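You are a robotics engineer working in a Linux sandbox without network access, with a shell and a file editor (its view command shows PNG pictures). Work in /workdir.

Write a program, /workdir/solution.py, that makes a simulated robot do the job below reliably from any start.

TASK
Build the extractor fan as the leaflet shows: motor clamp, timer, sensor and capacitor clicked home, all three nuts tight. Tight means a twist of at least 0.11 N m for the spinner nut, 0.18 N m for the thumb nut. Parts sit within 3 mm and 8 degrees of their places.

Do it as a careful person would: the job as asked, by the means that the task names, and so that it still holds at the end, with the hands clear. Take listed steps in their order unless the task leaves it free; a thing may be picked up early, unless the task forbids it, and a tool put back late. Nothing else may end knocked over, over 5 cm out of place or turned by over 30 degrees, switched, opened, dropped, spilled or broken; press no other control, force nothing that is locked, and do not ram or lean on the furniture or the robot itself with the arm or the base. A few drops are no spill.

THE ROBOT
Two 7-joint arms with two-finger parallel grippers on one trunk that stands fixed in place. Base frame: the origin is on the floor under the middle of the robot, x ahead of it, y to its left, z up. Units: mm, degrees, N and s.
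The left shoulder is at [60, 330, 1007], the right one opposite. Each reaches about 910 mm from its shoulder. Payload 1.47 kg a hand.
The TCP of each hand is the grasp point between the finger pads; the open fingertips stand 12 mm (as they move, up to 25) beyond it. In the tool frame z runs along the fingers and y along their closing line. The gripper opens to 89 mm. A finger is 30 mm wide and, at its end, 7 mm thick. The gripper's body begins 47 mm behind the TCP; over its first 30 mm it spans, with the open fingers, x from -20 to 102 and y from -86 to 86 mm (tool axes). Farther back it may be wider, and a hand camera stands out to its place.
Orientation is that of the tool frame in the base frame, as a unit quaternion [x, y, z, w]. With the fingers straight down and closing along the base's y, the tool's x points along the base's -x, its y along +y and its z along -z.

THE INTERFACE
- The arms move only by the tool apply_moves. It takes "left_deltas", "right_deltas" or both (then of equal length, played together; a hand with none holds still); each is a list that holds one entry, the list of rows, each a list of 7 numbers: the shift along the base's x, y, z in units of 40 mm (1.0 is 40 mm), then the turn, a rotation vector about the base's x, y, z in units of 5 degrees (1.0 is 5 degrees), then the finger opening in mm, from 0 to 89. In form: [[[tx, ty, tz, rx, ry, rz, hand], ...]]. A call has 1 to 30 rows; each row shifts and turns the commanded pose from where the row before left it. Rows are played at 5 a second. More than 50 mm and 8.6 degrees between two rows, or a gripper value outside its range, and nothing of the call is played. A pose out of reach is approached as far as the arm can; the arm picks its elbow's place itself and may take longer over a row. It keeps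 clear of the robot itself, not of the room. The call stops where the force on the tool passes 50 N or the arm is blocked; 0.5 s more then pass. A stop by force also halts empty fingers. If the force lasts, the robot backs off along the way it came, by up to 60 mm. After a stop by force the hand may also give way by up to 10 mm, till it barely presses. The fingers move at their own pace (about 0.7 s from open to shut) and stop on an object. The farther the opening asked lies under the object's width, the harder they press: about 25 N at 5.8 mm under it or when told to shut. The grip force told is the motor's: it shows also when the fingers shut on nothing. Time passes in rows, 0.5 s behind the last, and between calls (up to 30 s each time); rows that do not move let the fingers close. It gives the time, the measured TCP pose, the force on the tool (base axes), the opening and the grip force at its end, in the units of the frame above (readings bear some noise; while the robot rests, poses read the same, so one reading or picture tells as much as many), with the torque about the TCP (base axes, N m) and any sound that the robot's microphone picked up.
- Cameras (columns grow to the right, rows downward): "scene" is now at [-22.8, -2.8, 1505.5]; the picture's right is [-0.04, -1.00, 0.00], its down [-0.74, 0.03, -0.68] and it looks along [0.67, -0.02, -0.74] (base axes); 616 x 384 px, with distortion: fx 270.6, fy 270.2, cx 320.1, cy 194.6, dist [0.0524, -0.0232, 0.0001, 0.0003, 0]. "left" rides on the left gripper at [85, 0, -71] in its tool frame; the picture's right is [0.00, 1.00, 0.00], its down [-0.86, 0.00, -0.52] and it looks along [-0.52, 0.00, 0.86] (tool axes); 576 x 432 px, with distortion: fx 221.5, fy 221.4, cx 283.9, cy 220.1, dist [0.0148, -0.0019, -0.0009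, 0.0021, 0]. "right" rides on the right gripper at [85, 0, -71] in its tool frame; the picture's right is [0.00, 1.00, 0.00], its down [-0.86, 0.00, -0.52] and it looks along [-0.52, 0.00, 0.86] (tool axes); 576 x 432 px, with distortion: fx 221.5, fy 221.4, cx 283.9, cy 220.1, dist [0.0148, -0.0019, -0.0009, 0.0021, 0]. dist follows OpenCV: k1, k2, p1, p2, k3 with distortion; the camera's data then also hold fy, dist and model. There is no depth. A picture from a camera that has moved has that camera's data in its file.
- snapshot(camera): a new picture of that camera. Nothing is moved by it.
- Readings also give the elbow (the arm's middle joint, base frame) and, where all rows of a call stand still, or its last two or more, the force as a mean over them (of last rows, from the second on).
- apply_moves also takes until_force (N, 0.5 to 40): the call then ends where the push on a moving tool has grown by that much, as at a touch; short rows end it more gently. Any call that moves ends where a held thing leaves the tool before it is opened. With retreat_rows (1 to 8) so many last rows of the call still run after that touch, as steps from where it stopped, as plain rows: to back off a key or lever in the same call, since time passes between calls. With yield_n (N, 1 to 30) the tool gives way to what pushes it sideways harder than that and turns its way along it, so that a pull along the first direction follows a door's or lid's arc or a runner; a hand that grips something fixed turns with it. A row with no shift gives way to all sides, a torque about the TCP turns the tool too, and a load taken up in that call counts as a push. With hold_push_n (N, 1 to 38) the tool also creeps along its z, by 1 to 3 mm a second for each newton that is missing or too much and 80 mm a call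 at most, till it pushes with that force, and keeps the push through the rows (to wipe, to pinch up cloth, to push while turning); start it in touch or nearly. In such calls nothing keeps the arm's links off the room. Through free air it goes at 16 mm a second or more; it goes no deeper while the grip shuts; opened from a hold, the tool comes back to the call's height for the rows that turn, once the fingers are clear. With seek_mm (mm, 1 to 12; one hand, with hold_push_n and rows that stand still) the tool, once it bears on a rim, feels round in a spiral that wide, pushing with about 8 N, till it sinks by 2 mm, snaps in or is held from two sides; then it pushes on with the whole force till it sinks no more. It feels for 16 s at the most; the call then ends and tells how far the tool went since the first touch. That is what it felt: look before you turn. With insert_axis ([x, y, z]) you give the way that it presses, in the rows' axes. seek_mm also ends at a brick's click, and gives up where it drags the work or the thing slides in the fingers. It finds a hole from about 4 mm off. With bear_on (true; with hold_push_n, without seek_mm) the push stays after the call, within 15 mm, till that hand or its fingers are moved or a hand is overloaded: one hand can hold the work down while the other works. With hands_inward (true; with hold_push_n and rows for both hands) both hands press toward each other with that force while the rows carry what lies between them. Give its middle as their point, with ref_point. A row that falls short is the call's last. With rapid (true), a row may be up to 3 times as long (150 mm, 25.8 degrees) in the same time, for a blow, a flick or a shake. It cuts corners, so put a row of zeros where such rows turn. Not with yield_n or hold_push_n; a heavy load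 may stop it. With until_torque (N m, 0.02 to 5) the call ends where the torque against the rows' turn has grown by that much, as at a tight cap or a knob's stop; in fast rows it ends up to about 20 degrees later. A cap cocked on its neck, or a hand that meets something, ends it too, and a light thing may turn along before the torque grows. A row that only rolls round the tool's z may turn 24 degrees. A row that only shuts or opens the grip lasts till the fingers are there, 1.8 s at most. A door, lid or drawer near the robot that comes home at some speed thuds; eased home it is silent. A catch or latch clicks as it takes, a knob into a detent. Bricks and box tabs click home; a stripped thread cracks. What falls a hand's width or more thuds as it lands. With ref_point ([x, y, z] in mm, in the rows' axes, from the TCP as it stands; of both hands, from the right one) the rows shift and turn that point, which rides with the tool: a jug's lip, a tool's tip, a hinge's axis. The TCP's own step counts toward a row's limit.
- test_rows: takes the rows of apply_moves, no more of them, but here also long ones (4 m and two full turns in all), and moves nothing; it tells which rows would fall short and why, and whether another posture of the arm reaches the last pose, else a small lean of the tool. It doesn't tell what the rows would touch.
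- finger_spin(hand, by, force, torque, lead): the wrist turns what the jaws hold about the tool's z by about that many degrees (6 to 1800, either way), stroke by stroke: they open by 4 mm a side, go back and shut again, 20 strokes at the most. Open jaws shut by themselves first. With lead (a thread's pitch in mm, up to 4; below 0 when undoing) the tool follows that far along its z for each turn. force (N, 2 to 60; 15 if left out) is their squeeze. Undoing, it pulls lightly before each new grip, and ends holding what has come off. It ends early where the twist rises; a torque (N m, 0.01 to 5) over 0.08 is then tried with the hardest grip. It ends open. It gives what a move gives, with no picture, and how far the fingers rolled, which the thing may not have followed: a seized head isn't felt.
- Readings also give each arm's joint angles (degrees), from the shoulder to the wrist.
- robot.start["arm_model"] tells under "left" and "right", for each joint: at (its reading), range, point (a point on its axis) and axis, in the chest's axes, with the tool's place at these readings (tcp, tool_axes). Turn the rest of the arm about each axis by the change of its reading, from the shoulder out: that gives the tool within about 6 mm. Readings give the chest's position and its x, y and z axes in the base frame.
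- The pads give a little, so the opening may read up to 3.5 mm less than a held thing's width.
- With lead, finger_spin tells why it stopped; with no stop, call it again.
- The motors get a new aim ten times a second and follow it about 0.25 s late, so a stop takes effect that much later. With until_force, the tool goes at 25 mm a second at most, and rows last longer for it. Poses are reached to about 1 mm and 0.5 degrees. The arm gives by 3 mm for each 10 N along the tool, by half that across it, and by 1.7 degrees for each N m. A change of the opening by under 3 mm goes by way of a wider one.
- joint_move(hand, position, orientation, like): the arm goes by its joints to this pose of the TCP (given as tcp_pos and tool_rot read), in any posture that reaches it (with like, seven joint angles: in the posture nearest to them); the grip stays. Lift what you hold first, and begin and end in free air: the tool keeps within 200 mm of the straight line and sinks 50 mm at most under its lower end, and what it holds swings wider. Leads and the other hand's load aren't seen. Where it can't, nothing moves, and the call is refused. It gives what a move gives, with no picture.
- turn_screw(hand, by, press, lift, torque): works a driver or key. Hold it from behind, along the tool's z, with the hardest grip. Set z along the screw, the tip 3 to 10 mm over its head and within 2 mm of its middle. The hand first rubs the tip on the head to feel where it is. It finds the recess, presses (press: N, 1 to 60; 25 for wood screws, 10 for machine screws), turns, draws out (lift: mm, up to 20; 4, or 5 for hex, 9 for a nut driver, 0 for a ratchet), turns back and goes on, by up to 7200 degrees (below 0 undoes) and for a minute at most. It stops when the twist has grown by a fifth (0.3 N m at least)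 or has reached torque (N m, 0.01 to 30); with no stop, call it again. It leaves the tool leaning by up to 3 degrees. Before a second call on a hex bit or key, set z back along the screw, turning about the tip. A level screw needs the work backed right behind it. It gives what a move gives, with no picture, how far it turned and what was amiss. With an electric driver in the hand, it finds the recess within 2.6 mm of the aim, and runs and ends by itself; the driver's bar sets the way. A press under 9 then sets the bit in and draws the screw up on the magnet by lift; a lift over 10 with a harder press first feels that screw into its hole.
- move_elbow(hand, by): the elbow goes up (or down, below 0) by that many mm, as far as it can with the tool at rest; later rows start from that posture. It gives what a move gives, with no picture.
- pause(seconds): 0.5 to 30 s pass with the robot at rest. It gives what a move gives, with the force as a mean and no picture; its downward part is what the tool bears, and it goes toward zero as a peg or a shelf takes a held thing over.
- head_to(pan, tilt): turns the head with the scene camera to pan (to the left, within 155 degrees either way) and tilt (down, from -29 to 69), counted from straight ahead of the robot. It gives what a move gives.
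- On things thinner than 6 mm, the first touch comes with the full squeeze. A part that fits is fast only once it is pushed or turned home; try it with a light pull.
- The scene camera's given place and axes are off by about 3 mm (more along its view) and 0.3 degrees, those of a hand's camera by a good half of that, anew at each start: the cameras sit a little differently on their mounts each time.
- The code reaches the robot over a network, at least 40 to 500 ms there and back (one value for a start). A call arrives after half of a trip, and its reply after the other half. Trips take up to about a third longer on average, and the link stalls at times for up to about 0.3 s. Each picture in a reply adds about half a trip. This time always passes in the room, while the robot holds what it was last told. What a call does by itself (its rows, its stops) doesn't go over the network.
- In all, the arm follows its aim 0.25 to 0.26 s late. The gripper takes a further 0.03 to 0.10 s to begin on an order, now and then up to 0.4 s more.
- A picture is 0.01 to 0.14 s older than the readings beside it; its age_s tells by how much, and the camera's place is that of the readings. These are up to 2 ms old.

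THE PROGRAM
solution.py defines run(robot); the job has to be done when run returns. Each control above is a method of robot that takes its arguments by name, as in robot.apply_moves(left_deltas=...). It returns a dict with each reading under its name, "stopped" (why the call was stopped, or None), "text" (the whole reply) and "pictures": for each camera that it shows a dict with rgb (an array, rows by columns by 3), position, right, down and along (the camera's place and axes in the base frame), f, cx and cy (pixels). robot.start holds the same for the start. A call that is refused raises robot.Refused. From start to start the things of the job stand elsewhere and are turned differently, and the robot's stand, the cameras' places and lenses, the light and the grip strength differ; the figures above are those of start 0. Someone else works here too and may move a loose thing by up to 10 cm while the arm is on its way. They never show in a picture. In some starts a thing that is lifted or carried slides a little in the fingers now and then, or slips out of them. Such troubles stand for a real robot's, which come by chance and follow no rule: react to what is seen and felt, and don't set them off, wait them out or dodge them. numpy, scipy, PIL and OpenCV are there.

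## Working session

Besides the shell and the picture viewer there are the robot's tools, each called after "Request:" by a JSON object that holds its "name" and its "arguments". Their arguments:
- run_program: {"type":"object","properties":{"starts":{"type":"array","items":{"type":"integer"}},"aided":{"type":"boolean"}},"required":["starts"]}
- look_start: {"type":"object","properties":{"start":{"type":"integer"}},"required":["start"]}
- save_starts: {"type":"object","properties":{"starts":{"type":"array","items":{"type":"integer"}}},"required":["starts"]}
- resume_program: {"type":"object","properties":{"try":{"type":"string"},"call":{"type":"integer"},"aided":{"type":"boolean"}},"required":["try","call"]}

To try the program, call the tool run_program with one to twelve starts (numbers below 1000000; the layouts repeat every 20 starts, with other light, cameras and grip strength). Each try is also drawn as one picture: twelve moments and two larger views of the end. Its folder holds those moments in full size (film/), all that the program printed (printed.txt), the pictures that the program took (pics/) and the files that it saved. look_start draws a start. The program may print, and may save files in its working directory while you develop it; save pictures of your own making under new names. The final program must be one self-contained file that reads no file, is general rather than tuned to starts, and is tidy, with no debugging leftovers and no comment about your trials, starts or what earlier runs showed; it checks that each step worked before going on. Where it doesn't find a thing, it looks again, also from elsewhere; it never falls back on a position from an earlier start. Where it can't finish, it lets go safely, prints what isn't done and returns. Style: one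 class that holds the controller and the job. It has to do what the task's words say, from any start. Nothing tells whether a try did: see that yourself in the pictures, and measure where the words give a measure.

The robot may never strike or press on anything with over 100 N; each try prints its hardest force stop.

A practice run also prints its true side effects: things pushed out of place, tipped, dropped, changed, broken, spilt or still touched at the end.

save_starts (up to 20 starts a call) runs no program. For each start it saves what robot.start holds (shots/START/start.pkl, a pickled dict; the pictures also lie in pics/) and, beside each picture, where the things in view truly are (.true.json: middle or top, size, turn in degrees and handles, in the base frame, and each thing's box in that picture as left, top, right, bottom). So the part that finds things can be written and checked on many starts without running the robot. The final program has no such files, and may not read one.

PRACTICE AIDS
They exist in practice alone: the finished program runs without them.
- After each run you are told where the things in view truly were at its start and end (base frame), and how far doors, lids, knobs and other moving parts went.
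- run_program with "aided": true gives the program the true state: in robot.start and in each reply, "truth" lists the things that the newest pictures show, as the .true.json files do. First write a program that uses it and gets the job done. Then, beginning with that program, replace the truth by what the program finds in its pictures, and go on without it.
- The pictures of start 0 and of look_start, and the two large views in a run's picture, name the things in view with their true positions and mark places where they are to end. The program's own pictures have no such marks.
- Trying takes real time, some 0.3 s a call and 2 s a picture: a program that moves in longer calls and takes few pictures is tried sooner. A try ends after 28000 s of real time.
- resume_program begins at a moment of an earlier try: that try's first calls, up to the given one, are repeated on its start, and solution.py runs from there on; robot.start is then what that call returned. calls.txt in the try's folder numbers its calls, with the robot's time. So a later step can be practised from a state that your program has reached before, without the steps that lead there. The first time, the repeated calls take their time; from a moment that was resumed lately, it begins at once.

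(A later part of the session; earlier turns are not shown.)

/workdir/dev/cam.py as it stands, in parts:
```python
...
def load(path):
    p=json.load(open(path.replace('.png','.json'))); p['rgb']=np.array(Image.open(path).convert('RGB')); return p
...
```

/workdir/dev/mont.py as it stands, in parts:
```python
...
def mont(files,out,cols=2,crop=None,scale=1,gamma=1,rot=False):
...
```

```bash
cd /workdir; ls; ls dev runs; cat dev/base.py dev/vis.py
```

```text
dev
pics
runs
shots
solution.py
start0
dev:
base.py
cam.py
colstat.py
exp1.py
fing.py
fing2.py
fith.py
fith2.py
fitp.py
hpar.pkl
hpar2.pkl
layouts.py
link.py
mask89.npy
mont.py
pp.sh
rect.py
run1.py
run2.py
run3.py
run4.py
run5.py
run6.py
scenes0.png
scenes1.png
t.png
t2.png
vis.py

runs:
002_start1
003_start2
004_start2
005_start2
006_start2
007_start2
008_start2
009_start2
010_start20
010_start21
010_start23
010_start24
010_start25
010_start28
010_start30
010_start31
010_start33
010_start35
010_start37
010_start39
import numpy as np, cv2, pickle, time
from scipy.spatial.transform import Rotation as Rot
DOWN=Rot.from_quat([0,1,0,0])
SH={'left':np.array([60,330,1007.]),'right':np.array([60,-330,1007.])}
def Rz(a): return Rot.from_euler('z',a,degrees=True)
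def down(yaw,pitch=0): return Rz(yaw)*Rot.from_euler('y',-pitch,degrees=True)*DOWN
def wrap(a): return (a+180)%360-180
def az(h,p): return np.degrees(np.arctan2(p[1]-SH[h][1],p[0]-SH[h][0]))
def split(R):
    z=R.apply([0,0,1]); ax=np.cross([0,0,-1],z); n=np.linalg.norm(ax)
    t=ax/n*np.arctan2(n,-z[2]) if n>1e-9 else np.zeros(3)
    y=(Rot.from_rotvec(-t)*R).apply([0,1,0]); return np.degrees(np.arctan2(-y[0],y[1])),t
class Dev:
    def __init__(s,robot):
        s.r=robot; s.last=robot.start; s.n=0
        s.open={h:min(89,robot.start[h+'_opening']) for h in ('left','right')}
    def pos(s,h): return np.array(s.last[h+'_tcp_pos'],float)
    def rot(s,h): return Rot.from_quat(s.last[h+'_tool_rot'])
    def yaw(s,h): return split(s.rot(h))[0]
    def psi(s,h):
        g=az(h,s.pos(h))+180+s.last[h+'_joint angles'][6]*(1 if h=='left' else -1)
        return g+wrap(s.yaw(h)-g)
    def show(s,h,tag=''):
        L=s.last
        print(tag,'t',L['t'],'p',L[h+'_tcp_pos'],'yaw %.2f'%s.yaw(h),'tilt',np.degrees(split(s.rot(h))[1][:2]).round(1),'F',L[h+'_force'],'M',L[h+'_moment'],'o',L[h+'_opening'],L[h+'_gripper_force'],'q',[round(q) for q in L[h+'_joint angles']],'stop',L['stopped'],{k:v for k,v in L.items() if not any(k.startswith(x) for x in ('left_','right_','chest','head','truth','text','stopped','pictures','left joints','right joints')) and k!='t'})
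    def rows(s,h,rows,**k):
        s.last=s.r.apply_moves(**{h+'_deltas':[[list(map(float,r)) for r in rows]]},**k); return s.last
    def rel(s,h,d,n=1,o=None,turn=0,still=0,**k):
        if o is not None: s.open[h]=o
        return s.rows(h,[[*(np.array(d)/40/n),0,0,turn/5/n,s.open[h]]]*n+[[0]*6+[s.open[h]]]*still,**k)
    def go(s,h,p=None,R=None,o=None,step=45,still=1,**k):
        p=s.pos(h) if p is None else np.array(p,float); R=s.rot(h) if R is None else R
        if o is not None: s.open[h]=o
        y0=s.psi(h); t0=split(s.rot(h))[1]; y1,t1=split(R); y1=az(h,p)+(y1-az(h,p))%360
        d=p-s.pos(h)
        n=int(max(1,np.ceil(np.linalg.norm(d)/step),np.ceil((abs(y1-y0)+np.degrees(np.linalg.norm(t1-t0)))/8.3)))
        Rs=[Rot.from_rotvec(t0+(t1-t0)*i/n)*down(y0+(y1-y0)*i/n) for i in range(n+1)]
        rows=[[*(d/n/40),*((Rs[i+1]*Rs[i].inv()).as_rotvec(degrees=True)/5),s.open[h]] for i in range(n)]+[[0]*6+[s.open[h]]]*still
        for i in range(0,len(rows),30): s.rows(h,rows[i:i+30],**k)
        return s.last
    def snap(s,c,name):
        r=s.r.snapshot(camera=c); p=r['pictures'][c]
        pickle.dump({'pic':p,'truth':r.get('truth'),'hand':c,'last':{k:v for k,v in s.last.items() if k!='pictures'}},open(name+'.pkl','wb')); return p
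    def view(s,h,target,dist,yaw,pitch,name,off=(0,0)):
        R=down(yaw,pitch); al=R.apply([-.5185,0,.855])
        c=np.array(target,float)-al*dist+R.apply([-.855,0,-.5185])*off[0]
        s.go(h,c-R.apply([85,0,-71]),R,still=3); s.show(h,name); return s.snap(h,name)
import numpy as np, cv2, pickle
from scipy.spatial.transform import Rotation as Rot
from scipy.optimize import least_squares
def pose(p=(0,0,0),yaw=0,rv=None):
    T=np.eye(4); T[:3,3]=p; T[:3,:3]=Rot.from_euler('z',yaw,degrees=True).as_matrix() if rv is None else Rot.from_rotvec(rv,degrees=True).as_matrix(); return T
inv=np.linalg.inv
def mv(T,X): return X@T[:3,:3].T+T[:3,3]
def rect(a,b,x=0,y=0): return np.array([[-a,-b],[a,-b],[a,b],[-a,b]])/2+[x,y]
def disc(d,x=0,y=0): return np.array([x,y,d/2])
def solid(m,outer,z0,z1,hole=None,at=None): return dict(m=m,outer=outer,hole=hole,z=(z0,z1),at=np.eye(4) if at is None else at)
def span(s,o,d):
    if s.ndim==1:
        e=o[:2]-s[:2]; a=d[:,0]**2+d[:,1]**2+1e-12; b=d[:,:2]@e; q=b*b-a*(e@e-s[2]**2)
        r=np.sqrt(np.maximum(q,0)); return np.where(q>0,(-b-r)/a,np.inf),np.where(q>0,(-b+r)/a,-np.inf)
    e=np.roll(s,-1,0)-s; n=np.c_[e[:,1],-e[:,0]]; den=n@d[:,:2].T; den[den==0]=1e-12
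    t=((s-o[:2])*n).sum(1)[:,None]/den
    return np.where(den<0,t,-np.inf).max(0),np.where(den>0,t,np.inf).min(0)
def cast(solids,d):
    """solids: list of (solid, T_cam_solid); d rays in cam frame with z=1"""
    depth=np.full(len(d),np.inf); idx=np.full(len(d),-1); cap=np.zeros(len(d),bool)
    for i,(s,T) in enumerate(solids):
        o=-T[:3,3]@T[:3,:3]; e=d@T[:3,:3]; ez=np.where(e[:,2]==0,1e-12,e[:,2])
        a,b=(s['z'][0]-o[2])/ez,(s['z'][1]-o[2])/ez; zi=np.minimum(a,b)
        t0,t1=span(s['outer'],o,e); t0=np.maximum(t0,zi); t1=np.minimum(t1,np.maximum(a,b))
        if s['hole'] is not None:
            u0,u1=span(s['hole'],o,e); t0=np.where((t0>=u0)&(t0<u1),u1,t0)
        hit=(t0<t1)&(t0>0)&(t0<depth)
        depth[hit]=t0[hit]; idx[hit]=i; cap[hit]=(t0==zi)[hit]
    return depth,idx,cap
def outline(s,eye,step,counts=None):
    P=[];D=[];z0,z1=s['z']; cs=[]
    def N(L):
        n=counts.pop(0) if counts is not None else max(1,int(L/step)); cs.append(n); return n
    def seg(a,b):
        a=np.array(a);b=np.array(b);L=np.linalg.norm(b-a); n=N(L)
        P.append(a+(b-a)*((np.arange(n)+.5)/n)[:,None]); D.append(np.tile((b-a)/L,(n,1)))
    for c in (s['outer'],s['hole']):
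        if c is None: continue
        if c.ndim==1:
            n=max(12,N(2*np.pi*c[2])); a=np.arange(n)*2*np.pi/n
            for z in (z0,z1):
                P.append(np.c_[c[0]+c[2]*np.cos(a),c[1]+c[2]*np.sin(a),np.full(n,z)]); D.append(np.c_[-np.sin(a),np.cos(a),np.zeros(n)])
            if c is s['outer']:
                e=eye[:2]-c[:2]; h=np.arccos(min(1,c[2]/np.linalg.norm(e)))
                for a in np.arctan2(e[1],e[0])+np.array([h,-h]):
                    q=c[:2]+c[2]*np.array([np.cos(a),np.sin(a)]); seg([*q,z0],[*q,z1])
        else:
            for a,b in zip(c,np.roll(c,-1,0)):
                seg([*a,z0],[*b,z0]); seg([*a,z1],[*b,z1]); seg([*a,z0],[*a,z1])
    return mv(s['at'],np.vstack(P)),np.vstack(D)@s['at'][:3,:3].T,cs
def camT(p):
    u,_,v=np.linalg.svd(np.array([p['right'],p['down'],p['along']]).T); T=np.eye(4); T[:3,:3]=u@v; T[:3,3]=p['position']; return T
def px(p,c):
    x=c[...,0]/c[...,2]; y=c[...,1]/c[...,2]; k1,k2,p1,p2,k3=p['dist']; r=x*x+y*y
    g=1+k1*r+k2*r*r+k3*r**3
    return np.stack([p['f']*(x*g+2*p1*x*y+p2*(r+2*x*x))+p['cx'],p['fy']*(y*g+p1*(r+2*y*y)+2*p2*x*y)+p['cy']],-1)
def rays(p,uv):
    K=np.array([[p['f'],0,p['cx']],[0,p['fy'],p['cy']],[0,0,1.]])
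    n=cv2.undistortPoints(np.asarray(uv,float).reshape(-1,1,2),K,np.array(p['dist'],float)).reshape(-1,2)
    return np.c_[n,np.ones(len(n))]
COL=dict(table=(78,98,84),white=(165,162,155),blue=(50,80,140),green=(40,100,55),black=(35,35,35),grey=(85,85,88),steel=(120,120,120),copper=(130,70,30),orange=(170,90,35),brass=(100,80,20),iron=(60,60,63),finger=(22,22,22),dark=(40,20,5))
TABLE=solid('table',rect(4000,4000),-30,0)
def sample(img,uv):
    s=uv.shape[:-1]; u=uv.reshape(len(uv),-1,2).astype(np.float32)
    return cv2.remap(img,u[...,0],u[...,1],cv2.INTER_CUBIC,borderMode=cv2.BORDER_REPLICATE).reshape(*s,-1)
def edges(p,model,Tco,others,mask=None,step=2.,creases=False):
    """returns index, counts, uv, normal, contrast for visible outline samples"""
    eye=inv(Tco)[:3,3]; st=step*np.linalg.norm(eye)/p['f']
    O=[outline(s,mv(inv(s['at']),eye),st) for s in model]
    P=np.vstack([o[0] for o in O]); D=np.vstack([o[1] for o in O])
    c=mv(Tco,P); uv=px(p,c); t=px(p,mv(Tco,P+.1*D))-uv; t/=np.linalg.norm(t,axis=1)[:,None]+1e-12; n=np.c_[-t[:,1],t[:,0]]
    H,W=p['rgb'].shape[:2]
    k=np.flatnonzero((c[:,2]>20)&(np.abs(c[:,:2]).max(1)<1.6*c[:,2])&(uv[:,0]>5)&(uv[:,0]<W-6)&(uv[:,1]>5)&(uv[:,1]<H-6))
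    if mask is not None: k=k[~mask[uv[k,1].round().astype(int),uv[k,0].round().astype(int)]]
    S=[(s,Tco@s['at']) for s in model]+others
    dep,_,_=cast(S,c[k]/c[k,2:]); k=k[dep>c[k,2]-.3]
    col=np.array([COL[s['m']] for s,_ in S]+[COL['table']],float)
    _,a,ca=cast(S,rays(p,uv[k]+.8*n[k])); _,b,cb=cast(S,rays(p,uv[k]-.8*n[k]))
    con=col[a]-col[b]; ok=np.abs(con).max(1)>0
    if creases:
        cr=~ok&(ca!=cb); con[cr]=(col[a]*.3*(ca.astype(float)-cb)[:,None])[cr]; ok|=cr
    k=k[ok]
    return k,[o[2] for o in O],P[k],uv[k],n[k],con[ok]
def search(img,uv,n,con,R):
    s=np.arange(-R-1,R+1.01,.25); t=np.c_[n[:,1],-n[:,0]]
    pr=sum(sample(img,uv[:,None]+s[None,:,None]*n[:,None]+j*t[:,None]) for j in (-.7,0,.7))/3
    g=pr[:,4:]-pr[:,:-4]; s=s[2:-2]
    big=np.abs(con.mean(1))>25
    m=np.where(big[:,None],(g*(con/np.linalg.norm(con,axis=1)[:,None])[:,None]).sum(2),np.linalg.norm(g,axis=2))
    pk=(m[:,1:-1]>=m[:,:-2])&(m[:,1:-1]>m[:,2:])
    sc=np.where(pk,m[:,1:-1]*np.exp(-.5*(s[1:-1]/R)**2*2),0); i=sc.argmax(1)+1; r=np.arange(len(m))
    a,b,c=m[r,i-1],m[r,i],m[r,i+1]
    off=s[i]+.25*np.clip(.5*(a-c)/np.minimum(a-2*b+c,-1e-6),-1,1)
    return off,np.where(sc.max(1)>0,b,0)
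def prep(p): return cv2.GaussianBlur(p['rgb'].astype(np.float32),(0,0),.6)
def draw(p,uv,out=None,off=None,n=None,s=4,crop=None,gamma=.7):
    if crop is None: crop=[*np.maximum(uv.min(0)-8,0).astype(int),*(uv.max(0)+8).astype(int)]
    im=cv2.resize(p['rgb'][crop[1]:crop[3],crop[0]:crop[2]],None,fx=s,fy=s,interpolation=cv2.INTER_CUBIC)
    im=(255*(im/255.)**gamma).astype(np.uint8)
    for i,q in enumerate(uv):
        a=(q-crop[:2]+.5)*s-.5; cv2.circle(im,tuple(np.round(a).astype(int)),1,(255,0,0),-1)
    return im
def offline(obs,build,par,free,iters=(3,2,1.5,1.5,1.5),creases=False,verbose=True):
    """obs: list of dict(p, Tco=fn(par), others=fn(par), mask). fits par[free]"""
    par=dict(par)
    for R in iters:
        M=build(par); E=[]
        for o in obs:
            p=o['p']; M=(o.get('build') or build)(par)
            k,cs,P,uv,n,con=edges(p,M,o['Tco'](par),o['others'](par),o.get('mask'),creases=creases)
            off,st=search(o.setdefault('img',prep(p)),uv,n,con,R); w=np.clip((st-3)/10,0,1)
            E.append((k,cs,uv+off[:,None]*n,n,w)); o['uv']=uv; o['off']=off; o['w']=w; o['n']=n
        def res(x):
            q=dict(par); q.update(zip(free,x)); out=[]
            for o,(k,cs,tg,n,w) in zip(obs,E):
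                M=(o.get('build') or build)(q); T=o['Tco'](q); eye=inv(T)[:3,3]
                P=np.vstack([outline(s,mv(inv(s['at']),eye),1,list(c))[0] for s,c in zip(M,cs)])[k]
                out.append(((px(o['p'],mv(T,P))-tg)*n).sum(1)*w)
            return np.concatenate(out+[(x-x0)*.05])
        x0=np.array([par[f] for f in free],float); x=x0.copy()
        r=res(x); J=np.array([(res(x+.01*e)-r)/.01 for e in np.eye(len(x))]).T; dx=np.zeros(len(x))
        for _ in range(8):
            e=r+J@dx; w=1/(1+(e/(.25*R))**2); dx=-np.linalg.solve(J.T@(J*w[:,None]),J.T@(r*w))
        par.update(zip(free,x+dx)); e=r+J@dx
        if verbose: print('R',R,'n',len(r),'med',np.median(np.abs(e)).round(3))
    sd=np.sqrt(np.diag(inv(J.T@(J*w[:,None]))))*.3
    if verbose: print(', '.join(f'{f}={par[f]:.2f}({s:.2f})' for f,s in zip(free,sd)))
    return par
```

```bash
cd /workdir; cat dev/exp1.py dev/run4.py dev/fing2.py dev/mont.py dev/link.py
```

```text
# ---- experiment
TZ=740
def blade(i): return solid('orange',np.array([[12,-5.6],[43.5,-13],[43.5,13],[12,5.6]]),-1,1,at=pose([0,0,5.5],60*i)@pose(rv=[19.4,0,0]))
def housing():
    fx=-34;fl=4.3
    M=[solid('white',rect(216,148),0,fl,disc(100,fx)),solid('white',rect(215.6,147.6),0,12,rect(210,142)),solid('white',rect(104,8,fx),0,fl),solid('white',rect(8,104,fx),0,fl),solid('white',rect(56,56,fx),0,fl),
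       solid('white',rect(47,47,fx),fl,14,rect(41,41,fx)),solid('black',disc(29.5,74),fl,16.3,disc(23,74))]
    for m,s in (('green',1),('blue',-1)):
        M+=[solid(m,rect(41,33,74,s*46),fl,16.3,rect(35,27,74,s*46)),solid('white',disc(14,fx+s*50.91,s*50.91),fl,74),solid('white',disc(6,fx+s*50.91,s*50.91),74,94)]
    return M
def grille():
    M=[solid('white',disc(117),0,3,disc(101)),solid('white',disc(28),0,21)]
    for i in range(-4,5): M.append(solid('white',rect(2*np.sqrt(52**2-(i*10)**2),2,0,i*10),0,3))
    for s in (1,-1): M+=[solid('white',disc(24,s*50.91,s*50.91),0,3,disc(7.8,s*50.91,s*50.91)),solid('white',rect(14,15.7,s*59),0,3,at=pose(yaw=45))]
    return M
MOD={'fan housing':housing(),'fan motor':[solid('iron',rect(39,39),0.3,21.4),solid('copper',disc(24.6),22,29.7)],'motor clamp':[solid('black',rect(54.8,54.8),0,25)],
'spinner nut':[solid('black',disc(25.8),0.6,15.2)],'impeller':[solid('orange',disc(30),0,21.7),solid('dark',disc(6.3),0,21.8)]+[blade(i) for i in range(6)],'duct ring':[solid('grey',disc(107.4),0,69.5,disc(100))],
'capacitor':[solid('black',disc(21.8),0.5,39.4),solid('white',disc(17),30,40)],'humidity sensor':[solid('blue',rect(32.8,24.8),0.6,35.4)],'timer module':[solid('green',rect(32.8,24.8),0.6,35.4)],'thumb nut':[solid('brass',disc(26),0.8,15)],'fan grille':grille()}
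def tip(o): return np.sqrt(55**2-(o/2-9)**2)-30
COL['hand']=(0,0,0)
def handmask(v,o):
    m=np.zeros((432,576),np.uint8); m[376:]=1; t=tip(o); h=o/2
    for s in (1,-1):
        for (y0,y1,z0,z1,x) in ((-1.5,7.5,-37,0,15.5),(0,11.5,-45,-17,15.5),(0,20,-60,-36,18),(10,40,-68,-50,18)):
            P=np.array([[a,s*(h+b),t+c] for a in (-x,x) for b in (y0,y1) for c in (z0,z1)])
            cv2.fillConvexPoly(m,cv2.convexHull(px(v,mv(inv(NOM),P)).round().astype(np.int32)),1)
    return cv2.dilate(m,np.ones((5,5),np.uint8))>0
NOM=np.eye(4); NOM[:3,:3]=np.array([[0,1,0],[-.8554,0,-.5180],[-.518,0,.8554]]).T; NOM[:3,3]=[85,0,-71]
CAL={'right':pose([-.37,1.35,-.4],rv=[-.19,-.04,-.01]),'left':pose([1.39,-1.11,-.19],rv=[.1,-.11,0])}
def yawof(T): return np.degrees(np.arctan2(T[1,0],T[0,0]))
class X(Dev):
    def __init__(s,robot):
        super().__init__(robot); s.aim={h:s.T(h) for h in SH}; s.W={}
    def T(s,h):
        T=np.eye(4); T[:3,:3]=s.rot(h).as_matrix(); T[:3,3]=s.pos(h); return T
    def to(s,h,T,o=None,step=45,still=0,**k):
        if o is not None: s.open[h]=o
        A=s.aim[h]; y0,t0=split(Rot.from_matrix(A[:3,:3])); g=s.psi(h); y0=g+wrap(y0-g); y1,t1=split(Rot.from_matrix(T[:3,:3])); p=T[:3,3]; y1=az(h,p)+(y1-az(h,p))%360
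        d=p-A[:3,3]
        n=int(max(1,np.ceil(np.linalg.norm(d)/step),np.ceil((abs(y1-y0)+np.degrees(np.linalg.norm(t1-t0)))/8.3)))
        Rs=[Rot.from_rotvec(t0+(t1-t0)*i/n)*down(y0+(y1-y0)*i/n) for i in range(n+1)]
        rows=[[*(d/n/40),*((Rs[i+1]*Rs[i].inv()).as_rotvec(degrees=True)/5),s.open[h]] for i in range(n)]+[[0]*6+[s.open[h]]]*still
        for i in range(0,len(rows),30): s.rows(h,rows[i:i+30],**k)
        s.aim[h]=T.copy()
        if s.last['stopped'] or k.get('hold_push_n'): s.aim[h][2,3]=s.pos(h)[2]
        if any('out of reach' in x for x in s.last): print('SHORT'); s.aim[h]=s.T(h)
    def by(s,h,d,**k): s.to(h,pose(d)@s.aim[h],**k)
    def pic(s,h,name):
        p=s.snap(h,name); p['T']=camT(p)@CAL[h]; p['img']=prep(p); p['mask']=handmask(p,s.last[h+'_opening']); return p
    def fit(s,v,n,T,sig=(20,20,0,0,0,20),extra=(),it=(5,3,2,1.5,1.5)):
        Ci=inv(v['T']); sig=np.array(sig,float); fr=np.flatnonzero(sig); x=np.zeros(6)
        oth=[(q,Ci@Tw@q['at']) for m,Tw in s.W.items() if m!=n for q in MOD[m]]
        f=lambda x:Ci@T@pose(x[:3],rv=x[3:])
        for R in it:
            k,cs,P,uv,nn,con=edges(v,MOD[n]+list(extra),f(x),oth,v['mask']); off,st=search(v['img'],uv,nn,con,R); w0=np.clip((st-2)/8,0,1)
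            J=np.array([((px(v,mv(f(x+.01*np.eye(6)[i]),P))-uv)*nn).sum(1)/.01 for i in fr]).T; dx=np.zeros(len(fr)); w=w0
            for _ in range(6):
                dx=np.linalg.solve(J.T@(J*w[:,None])+np.diag(1/sig[fr]**2),J.T@(off*w)-x[fr]/sig[fr]**2); e=off-J@dx; w=w0/(1+(e/(.25*R))**2)
            x[fr]+=dx
        print('   fit',n,x.round(2),'n',len(e),'good %.2f'%np.mean((np.abs(e)<.7)&(st>3)))
        return T@pose(x[:3],rv=x[3:])
def tool(p,yaw):
    T=np.eye(4); T[:3,:3]=down(yaw).as_matrix(); T[:3,3]=p; return T
def pick(d,h,n,gyaw,width,tipz,off=0,tag='',shut=0):
    T=d.W[n]; c=T[:3,3]; d.by(h,[0,0,max(0,880-d.aim[h][2,3])])
    G=lambda T:tool(T[:3,3]+Rz(yawof(T)+gyaw).apply([0,off,tipz+tip(width)]),yawof(T)+gyaw)
    A=G(T); A[2,3]=880; d.to(h,A,o=min(89,width+24)); d.to(h,pose([0,0,45])@G(T),still=2)
    d.W[n]=T=d.fit(d.pic(h,n+tag+'_0'),n,T,(20,20,0,0,0,20 if n not in('capacitor','spinner nut','thumb nut','duct ring') else 0))
    d.to(h,G(T),step=15,until_force=6); d.show(h,'at '+n); print('   err',(d.pos(h)-d.aim[h][:3,3]).round(2))
    d.by(h,[0,0,0],o=shut,still=2); d.show(h,'shut')
    T=d.fit(d.pic(h,n+tag+'_1'),n,T,(20,20,0,0,0,20 if n not in('capacitor','spinner nut','thumb nut','duct ring') else 0),it=(3,2,1.5))
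    rel=inv(d.T(h))@T; print('   rel',rel[:3,3].round(2)); d.by(h,[0,0,130],step=25); d.show(h,'up'); return rel
def place(d,h,n,rel,seat,syaw,entry,err=(0,0),tag=''):
    H='fan housing'; S=lambda:d.W[H]@pose(seat,syaw)
    def G(dz,e=(0,0)):
        T=pose([e[0],e[1],dz])@S()@inv(rel); return tool(T[:3,3],split(Rot.from_matrix(T[:3,:3]))[0])
    A=G(0); z=max(d.aim[h][2,3],A[2,3]+entry+30); d.by(h,[0,0,z-d.aim[h][2,3]]); A[2,3]=z; d.to(h,A); d.to(h,G(entry+6),step=25,still=2)
    v=d.pic(h,n+tag+'_2'); d.W[n]=d.T(h)@rel; d.W[H]=d.fit(v,H,d.W[H]); d.fit(v,n,d.T(h)@rel,(3,3,3,3,3,3),it=(3,2,1.5)); d.fit(v,n,d.T(h)@rel,(3,3,0,0,0,3),it=(3,2,1.5))
    for e in err:
        d.to(h,G(entry+4,e)); d.to(h,G(-1,e),step=1.5,until_force=4); d.show(h,f'ins {e}'); dz=(d.T(h)@rel)[2,3]-S()[2,3]; print('   above seat',dz.round(2),'err',(d.pos(h)-d.aim[h][:3,3]).round(2))
        if e is not err[-1]:
            d.by(h,[0,0,entry+6-dz],step=5); d.W[n]=d.T(h)@rel; d.W[H]=d.fit(d.pic(h,n+tag+'_2b'),H,d.W[H])
    return S
def press(d,h,n,rel,S):
    for F in (10,20,30):
        d.by(h,[0,0,0],still=6,hold_push_n=F); d.show(h,f'push {F}'); print('   above seat',((d.T(h)@rel)[2,3]-S()[2,3]).round(2))
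        if 'click' in d.last['text']: break
def leave(d,h,n,o,S):
    d.by(h,[0,0,0],o=o,still=1); d.by(h,[0,0,100],step=25); d.show(h,'left'); d.W[n]=S()
    r=d.pic(h,n+'_3'); print('   truth',[(t['name'],t['centre'],t['yaw'],t['tilt'],t['foot_top_z']) for t in pickle.load(open(n+'_3.pkl','rb'))['truth'] if t['name'] in (n,'fan housing')])
def park(d,h): d.to(h,tool([330,480 if h=='left' else -480,1020],90 if h=='left' else -90))
def world(d):
    for t in d.r.snapshot(camera='scene')['truth']:
        if t['name']=='thumb nut' and t['centre'][1]>-300: continue
        d.W[t['name']]=pose([t['centre'][0],t['centre'][1],t['foot_top_z'][0]],t['yaw'])
def tr(d,names,c='scene'):
    for t in d.r.snapshot(camera=c)['truth']:
        if t['name'] in names: print('   truth',t['name'],t['centre'],t['yaw'],t['tilt'],t['foot_top_z'])
def sync(d,h): d.aim[h]=d.T(h)
def settle(d,h,T):
    for i in range(3):
        e=T[:3,3]-d.pos(h); a=wrap(split(Rot.from_matrix(T[:3,:3]))[0]-d.yaw(h))
        print('   settle',e.round(2),round(a,2))
        if np.abs(e[:2]).max()<.3 and abs(a)<.25: break
        A=d.aim[h].copy(); A[:3,3]+=e*.8; A[:3,:3]=Rz(a*.8).as_matrix()@A[:3,:3]; d.to(h,A,still=1)
def place2(d,h,n,rel,seat,syaw,entry):
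    H='fan housing'; S=lambda:d.W[H]@pose(seat,syaw)
    def G(dz):
        T=pose([0,0,dz])@S()@inv(rel); return tool(T[:3,3],split(Rot.from_matrix(T[:3,:3]))[0])
    A=G(0); z=max(d.aim[h][2,3],A[2,3]+entry+30); d.by(h,[0,0,z-d.aim[h][2,3]]); A[2,3]=z; d.to(h,A); d.to(h,G(entry+4),step=25,still=2)
    v=d.pic(h,n+'_2'); d.W[n]=d.T(h)@rel; d.W[H]=d.fit(v,H,d.W[H]); d.fit(v,n,d.T(h)@rel,(3,3,3,3,3,3),it=(3,2,1.5)); rel=inv(d.T(h))@d.fit(v,n,d.T(h)@rel,(3,3,0,0,0,3),it=(3,2,1.5))
    settle(d,h,G(entry+4))
    d.by(h,[0,0,-entry-5],step=3,until_force=4); d.show(h,'ins'); print('   above seat',((d.T(h)@rel)[2,3]-S()[2,3]).round(2)); d.pic(h,n+'_2b')
    return S
def pick2(d,h,n,gyaw,width,tipz,off=0):
    T=d.W[n]; c=T[:3,3]; d.by(h,[0,0,max(0,920-d.aim[h][2,3])])
    G=lambda T:tool(T[:3,3]+Rz(yawof(T)+gyaw).apply([0,off,tipz+tip(width)]),yawof(T)+gyaw)
    A=G(T); A[2,3]=920; d.to(h,A,o=min(89,width+24)); d.to(h,pose([0,0,45])@G(T),still=2)
    sg=(20,20,0,0,0,20 if n not in('capacitor','spinner nut','thumb nut','duct ring') else 0)
    d.W[n]=T=d.fit(d.pic(h,n+'_0'),n,T,sg); settle(d,h,pose([0,0,45])@G(T))
    d.by(h,[0,0,-45],step=15,until_force=6); d.show(h,'at '+n)
    d.by(h,[0,0,0],o=0,still=2); d.show(h,'shut')
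    T=d.fit(d.pic(h,n+'_1'),n,T,sg,it=(3,2,1.5))
    rel=inv(d.T(h))@T; print('   rel',rel[:3,3].round(2)); d.by(h,[0,0,150],step=25); d.show(h,'up'); return rel
def run(robot):
    d=X(robot); h='right'; d.open[h]=0; d.by(h,[0,0,60]); park(d,h); sync(d,h); world(d); H='fan housing'; del d.W['capacitor'],d.W['timer module']
    d.W['fan motor']=d.W[H]@pose([-34,0,6])
    h='left'; n='duct ring'; d.W[n]=pose(d.W[n][:3,3],0)
    rel=pick2(d,h,n,100,5,52,off=52)
    hy=yawof(d.W[H]); S=place2(d,h,n,rel,[-34,0,6],(hy+225)-100-hy,72); leave(d,h,n,18,S); park(d,h)
    h='right'; n='fan grille'; rel=pick2(d,h,n,45,28,7)
    S=place2(d,h,n,rel,[-34,0,76],180,18); leave(d,h,n,44,S)
    n='thumb nut'; d.W[n]=pose([516,-405,740]); rel=pick2(d,h,n,90,26,3)
    S=place2(d,h,n,rel,[-34-50.91,-50.91,79],hy*0+80,15)
    for i in range(2):
        d.last=robot.finger_spin(hand=h,by=1800,force=15,torque=0.22,lead=1.0); d.show(h,'spin'); d.snap(h,'a2%d'%i); tr(d,[n,H,'fan grille'],h)
        if d.last['stopped']: break
import sys,glob; sys.path.insert(0,'dev')
exec(open('dev/base.py').read()); exec(open('dev/vis.py').read()); exec(open('dev/exp1.py').read())
from mont import *
from scipy.optimize import least_squares
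def TT(L,h):
    T=np.eye(4); T[:3,:3]=Rot.from_quat(L[h+'_tool_rot']).as_matrix(); T[:3,3]=L[h+'_tcp_pos']; return T
V=[]
for s in sorted(glob.glob('runs/010_*')):
    for h in ('left','right'):
        for i in (1,2,3):
            d=pickle.load(open(f'{s}/{h}{i}.pkl','rb')); V.append(dict(key=(s,h),p=d['pic'],o=d['last'][h+'_opening'],M=inv(TT(d['last'],h))@camT(d['pic'])))
for s in range(20):
    d=pickle.load(open(f'shots/{s}/start.pkl','rb'))
    for h in ('left','right'): V.append(dict(key=(s,h),p=d['pictures'][h],o=d[h+'_opening'],M=inv(TT(d,h))@camT(d['pictures'][h])))
print(np.std([v['M'][:3,3] for v in V],0),np.mean([v['M'][:3,3] for v in V],0),np.std([Rot.from_matrix(NOM[:3,:3].T@v['M'][:3,:3]).as_rotvec(degrees=True) for v in V],0))
print(Rot.from_matrix([v['M'][:3,:3] for v in V]).mean().as_matrix().round(4))
for v in V: v['M']=NOM
names='yi xp zp xm ym zt xs ys'.split(); par=np.array([0,14.5,-1,15,7,0,15,10.5])
def lines(q,o):
    yi,xp,zp,xm,ym,zt,xs,ys=q; t=tip(o); P=[];D=[];N=[]
    for s in (1,-1):
        for a,b,n,out in (((-xp,yi,zp-4),(-xp,yi,zp-30),14,(0,-1,0)),((xp-4,yi,zp),(-xp+4,yi,zp),12,(0,-1,0)),((xm,ym,zt-2),(xm,ym,zt-14),8,(0,1,0)),((xm,3.2,zt),(xm,5.6,zt),5,(0,0,1)),((xs,ys,-21),(xs,ys,-33),8,(0,1,0))):
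            a=np.array(a,float);b=np.array(b,float); L=np.linspace(a,b,n)+[0,o/2,t]; L[:,1]*=s; P.append(L); D.append(np.tile((b-a)*[1,s,1],(n,1))); N.append(np.tile(np.array(out)*[1,s,1],(n,1)))
    return np.vstack(P),np.vstack(D),np.vstack(N)
keys=sorted({v['key'] for v in V},key=str); X=np.zeros((len(V),3))
for v in V: v['img']=prep(v['p'])
def proj(v,P,x): return px(v['p'],mv(inv(v['M']),P-x))
for R in (8,6,3,2,1.5,1.5):
    A=[];B=[];W=[]
    for i,v in enumerate(V):
        P,D,N=lines(par,v['o']); uv=proj(v,P,X[i]); t=proj(v,P+.01*D,X[i])-uv; t/=np.linalg.norm(t,axis=1)[:,None]; n=np.c_[-t[:,1],t[:,0]]
        n*=np.sign(((proj(v,P+.1*N,X[i])-uv)*n).sum(1))[:,None]
        off,st=search(v['img'],uv,n,np.tile([50.,50,50],(len(uv),1)),R); w=np.clip((st-3)/10,0,1); v['uv']=uv; v['off']=off; v['w']=w
        J=np.zeros((len(uv),8+3*len(V)))
        for j in range(8): J[:,j]=((proj(v,lines(par+.01*np.eye(8)[j],v['o'])[0],X[i])-uv)*n).sum(1)/.01
        for j in range(3): J[:,8+3*i+j]=((proj(v,P,X[i]+.01*np.eye(3)[j])-uv)*n).sum(1)/.01
        A.append(J);B.append(off);W.append(w)
    A=np.vstack(A);B=np.concatenate(B);w0=np.concatenate(W); w=w0
    pr=np.r_[np.ones(8)*.02,np.ones(3*len(V))*.04]; x0=np.r_[par-[0,14.5,-1,15,7,0,15,10.5],X.ravel()]
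    for _ in range(5):
        dx=np.linalg.solve(A.T@(A*w[:,None])+np.diag(pr),A.T@(B*w)-pr*x0); e=B-A@dx; w=w0/(1+(e/(.25*R))**2)
    par=par+dx[:8]; X+=dx[8:].reshape(-1,3); print(R,par.round(2),np.median(np.abs(e)).round(3),X.mean(0).round(2),X.std(0).round(2))
for i in range(0,72,3): print(V[i]['key'],*[X[i+j].round(2) for j in range(3)],[V[i+j]['o'] for j in range(3)])
print('start2',X[72+4].round(2),X[72+5].round(2),[(NOM[:3,:3]@CAL[h][:3,3]).round(2) for h in ('left','right')])
mont([draw(V[i]['p'],V[i]['uv'],s=4,gamma=.5) for i in (37,38,12,14)],'dev/t.png',1)
import sys,pickle,numpy as np,cv2
from PIL import Image
def ld(f):
    if f.endswith('.pkl'):
        d=pickle.load(open(f,'rb')); return d['pic']['rgb']
    return np.array(Image.open(f).convert('RGB'))
def mont(files,out,cols=2,crop=None,scale=1,gamma=1,rot=False):
    ims=[]
    for f in files:
        im=ld(f) if isinstance(f,str) else f
        if crop: im=im[crop[1]:crop[3],crop[0]:crop[2]]
        if rot: im=im[::-1,::-1]
        if scale!=1: im=cv2.resize(np.ascontiguousarray(im),None,fx=scale,fy=scale,interpolation=cv2.INTER_CUBIC if scale>1 else cv2.INTER_AREA)
        if gamma!=1: im=(255*(im/255.)**gamma).astype(np.uint8)
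        im=np.ascontiguousarray(im)
        if isinstance(f,str): cv2.putText(im,f.split('/')[-1][:-4],(3,14),0,.45,(255,255,0),1)
        ims.append(im)
    H=max(i.shape[0] for i in ims); W=max(i.shape[1] for i in ims)
    ims=[np.pad(i,((0,H-i.shape[0]),(0,W-i.shape[1]),(0,0))) for i in ims]
    while len(ims)%cols: ims.append(np.zeros_like(ims[0]))
    Image.fromarray(np.vstack([np.hstack(ims[i:i+cols]) for i in range(0,len(ims),cols)])).save(out)
import sys,glob; sys.path.insert(0,'dev')
exec(open('dev/base.py').read()); exec(open('dev/vis.py').read()); exec(open('dev/exp1.py').read())
def TT(L,h):
    T=np.eye(4); T[:3,:3]=Rot.from_quat(L[h+'_tool_rot']).as_matrix(); T[:3,3]=L[h+'_tcp_pos']; return T
for pat in ('runs/004_start2/*.pkl','runs/005_start2/*.pkl','runs/008_start2/*.pkl'):
  for h in ('left','right'):
    A=[];B=[];Q=[];F=[]
    for f in sorted(glob.glob(pat)):
        d=pickle.load(open(f,'rb'))
        if d.get('hand')!=h: continue
        T=TT(d['last'],h); C=camT(d['pic']); A.append(np.c_[T[:3,:3],np.eye(3)]); B.append(C[:3,3]-T[:3,3]); Q.append(Rot.from_matrix(NOM[:3,:3].T@T[:3,:3].T@C[:3,:3]).as_rotvec(degrees=True)); F.append((f.split('/')[-1],T[:3,3],yawof(T)))
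    if len(A)<3: continue
    A=np.vstack(A);B=np.concatenate(B); x0=np.array([85,0,-71,0,0,0]); x=x0+np.linalg.solve(A.T@A+np.diag([1e-3]*6),A.T@(B-A@x0)); r=(B-A@x).reshape(-1,3)
    print(pat,h,x.round(2),'res',r.std(0).round(2),np.abs(r).max(0).round(2),'rot',np.mean(Q,0).round(2),np.std(Q,0).round(2))
```

View /workdir/start0/pics/000_scene.png

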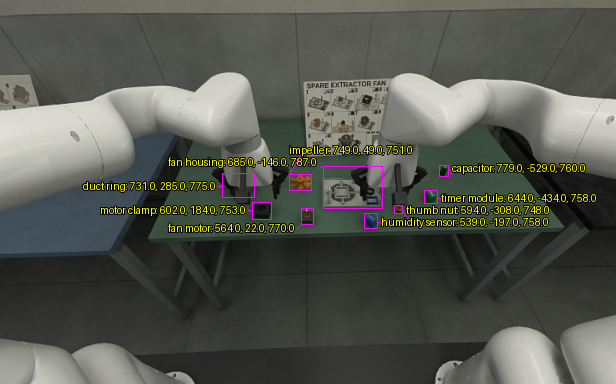

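```bash
cd /workdir; cat dev/run6.py; cat > /tmp/a.py <<'E'
import sys; sys.path.insert(0,'dev')
from mont import *
mont([f'runs/010_start{s}/{n}.pkl' for s in (20,23) for n in ('scene','left1','right1')],'dev/t.png',3)
import pickle
d=pickle.load(open('runs/010_start20/scene.pkl','rb'))
for t in d['truth']: print(t)
print({k:v for k,v in d['pic'].items() if k!='rgb'}); print(d['last'].keys())
s=pickle.load(open('shots/0/start.pkl','rb')); print(s['arm_model']); print(s.keys())
E
python3 /tmp/a.py
```

```text
def run(robot):
    d=X(robot); park(d,'left'); park(d,'right'); d.snap('scene','scene')
    for h,y in (('left',260),('right',-330)):
        T=np.eye(4); T[:3,:3]=down(180,-25).as_matrix(); T[:3,3]=[595,y,1070]
        print(T[:3,2])
        if T[0,2]<0: T[:3,:3]=down(180,25).as_matrix()
        d.to(h,T,o=89,still=1); d.show(h,'s1'); d.snap(h,h+'1')
        d.to(h,tool([600,y*.8,960],90 if h=='right' else -90),o=89,still=1); d.show(h,'s2'); d.snap(h,h+'2')
        d.to(h,tool([600,y*.3,900],180),o=50,still=1); d.show(h,'s3'); d.snap(h,h+'3')
        d.last=robot.move_elbow(hand=h,by=200); d.show(h,'elbow'); print(d.last[h+'_elbow']); d.aim[h]=d.T(h)
        park(d,h)
{'name': 'fan housing', 'centre': [685.0, -146.0, 787.0], 'size': [216.0, 148.0, 94.0], 'yaw': -92.0, 'tilt': 0, 'foot_top_z': [740.0, 834.0]}
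{'name': 'fan motor', 'centre': [564.0, 22.0, 770.0], 'size': [40.0, 40.0, 60.0], 'yaw': 174.0, 'tilt': 0, 'foot_top_z': [740.0, 800.0]}
{'name': 'impeller', 'centre': [749.0, 49.0, 751.0], 'size': [88.0, 84.0, 22.0], 'yaw': 121.0, 'tilt': 0, 'foot_top_z': [740.0, 762.0]}
{'name': 'duct ring', 'centre': [731.0, 285.0, 775.0], 'size': [108.0, 108.0, 70.0], 'yaw': -156.0, 'tilt': 0, 'foot_top_z': [740.0, 809.0]}
{'name': 'fan grille', 'centre': [811.0, -381.0, 751.0], 'size': [125.0, 125.0, 22.0], 'yaw': 92.0, 'tilt': 0, 'foot_top_z': [740.0, 762.0]}
{'name': 'motor clamp', 'centre': [602.0, 184.0, 753.0], 'size': [55.0, 55.0, 26.0], 'yaw': 175.0, 'tilt': 0, 'foot_top_z': [740.0, 765.0]}
{'name': 'timer module', 'centre': [644.0, -434.0, 758.0], 'size': [34.0, 26.0, 36.0], 'yaw': 10.0, 'tilt': 0, 'foot_top_z': [740.0, 776.0]}
{'name': 'humidity sensor', 'centre': [539.0, -197.0, 758.0], 'size': [34.0, 26.0, 36.0], 'yaw': 43.0, 'tilt': 0, 'foot_top_z': [740.0, 776.0]}
{'name': 'capacitor', 'centre': [779.0, -529.0, 760.0], 'size': [22.0, 22.0, 40.0], 'yaw': 155.0, 'tilt': 0, 'foot_top_z': [740.0, 780.0]}
{'name': 'spinner nut', 'centre': [730.0, 139.0, 748.0], 'size': [26.0, 26.0, 16.0], 'yaw': 78.0, 'tilt': 0, 'foot_top_z': [740.0, 756.0]}
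{'name': 'thumb nut', 'centre': [594.0, -308.0, 748.0], 'size': [26.0, 26.0, 16.0], 'yaw': -153.0, 'tilt': 0, 'foot_top_z': [740.0, 756.0]}
{'name': 'thumb nut', 'centre': [694.0, -335.0, 748.0], 'size': [26.0, 26.0, 16.0], 'yaw': 65.0, 'tilt': 0, 'foot_top_z': [740.0, 756.0]}
{'position': array([-2.3200e+01, -7.0000e-01,  1.5049e+03]), 'right': array([-1.120e-02, -9.999e-01,  1.000e-04]), 'down': array([-0.7425,  0.0082, -0.6698]), 'along': array([ 0.6697, -0.0075, -0.7426]), 'f': 314.2, 'cx': 320.1, 'cy': 194.6, 'fy': 313.7, 'dist': array([ 0.0524, -0.0232,  0.0001,  0.0003,  0.    ]), 'model': 'radial', 'age_s': 0.021}
dict_keys(['stopped', 'text', 't', 'left_tcp_pos', 'left_tool_rot', 'left_force', 'left_moment', 'left_opening', 'left_gripper_force', 'left_joint angles', 'left_elbow', 'right_tcp_pos', 'right_tool_rot', 'right_force', 'right_moment', 'right_opening', 'right_gripper_force', 'right_joint angles', 'right_elbow', "right joints allow a turn about the tool's z of", 'chest position', 'chest axes', 'head pan, tilt', 'truth'])
{'left': {'at': [40.23, -10.12, -12.65, 119.26, -2.33, 70.63, -151.48], 'range': [[-175.0, 175.0], [-116.0, 118.0], [-175.0, 175.0], [-3.0, 181.0], [-175.0, 175.0], [-95.0, 178.0], [-175.0, 175.0]], 'point': [[60.0, 330.0, 0.0], [60.0, 330.0, 0.0], [20.7, 363.2, 288.4], [66.6, 339.4, 297.4], [374.6, 175.6, 256.9], [374.6, 175.6, 256.9], [441.3, 139.3, 159.9]], 'axis': [[0.0, 0.0, -1.0], [0.6458, 0.7635, 0.0], [0.1341, -0.1134, -0.9845], [0.4655, 0.8842, -0.0385], [-0.8287, 0.4507, 0.3317], [0.4778, 0.8785, 0.0], [0.0, 0.0, 1.0]], 'slides': [False, False, False, False, False, False, False], 'tcp': [441.3, 139.3, 10.1], 'tool_axes': [[-1.0, 0.0003, 0.0], [0.0003, 1.0, 0.0], [0.0, 0.0, -1.0]]}, 'right': {'at': [82.15, -25.59, -50.35, 123.64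, -20.22, 74.33, -139.58], 'range': [[-175.0, 175.0], [-116.0, 118.0], [-175.0, 175.0], [-3.0, 181.0], [-175.0, 175.0], [-95.0, 178.0], [-175.0, 175.0]], 'point': [[60.0, -330.0, 0.0], [60.0, -330.0, 0.0], [42.7, -455.4, 264.3], [86.9, -431.0, 278.7], [370.3, -224.8, 256.2], [370.3, -224.8, 256.2], [428.2, -175.6, 159.2]], 'axis': [[0.0, 0.0, 1.0], [-0.9906, 0.1365, 0.0], [-0.059, -0.4279, 0.9019], [-0.5373, 0.775, 0.3326], [0.7331, 0.6242, -0.2702], [-0.6483, 0.7614, -0.0002], [0.0001, -0.0001, -1.0]], 'slides': [False, False, False, False, False, False, False], 'tcp': [428.2, -175.6, 9.4], 'tool_axes': [[-1.0, 0.0002, -0.0001], [0.0002, 1.0, -0.0001], [0.0001, -0.0001, -1.0]]}}
dict_keys(['stopped', 'text', 't', 'left_tcp_pos', 'left_tool_rot', 'left_force', 'left_moment', 'left_opening', 'left_gripper_force', 'left_joint angles', 'left_elbow', 'right_tcp_pos', 'right_tool_rot', 'right_force', 'right_moment', 'right_opening', 'right_gripper_force', 'right_joint angles', 'right_elbow', 'chest position', 'chest axes', 'head pan, tilt', 'pictures', 'arm_model'])
```

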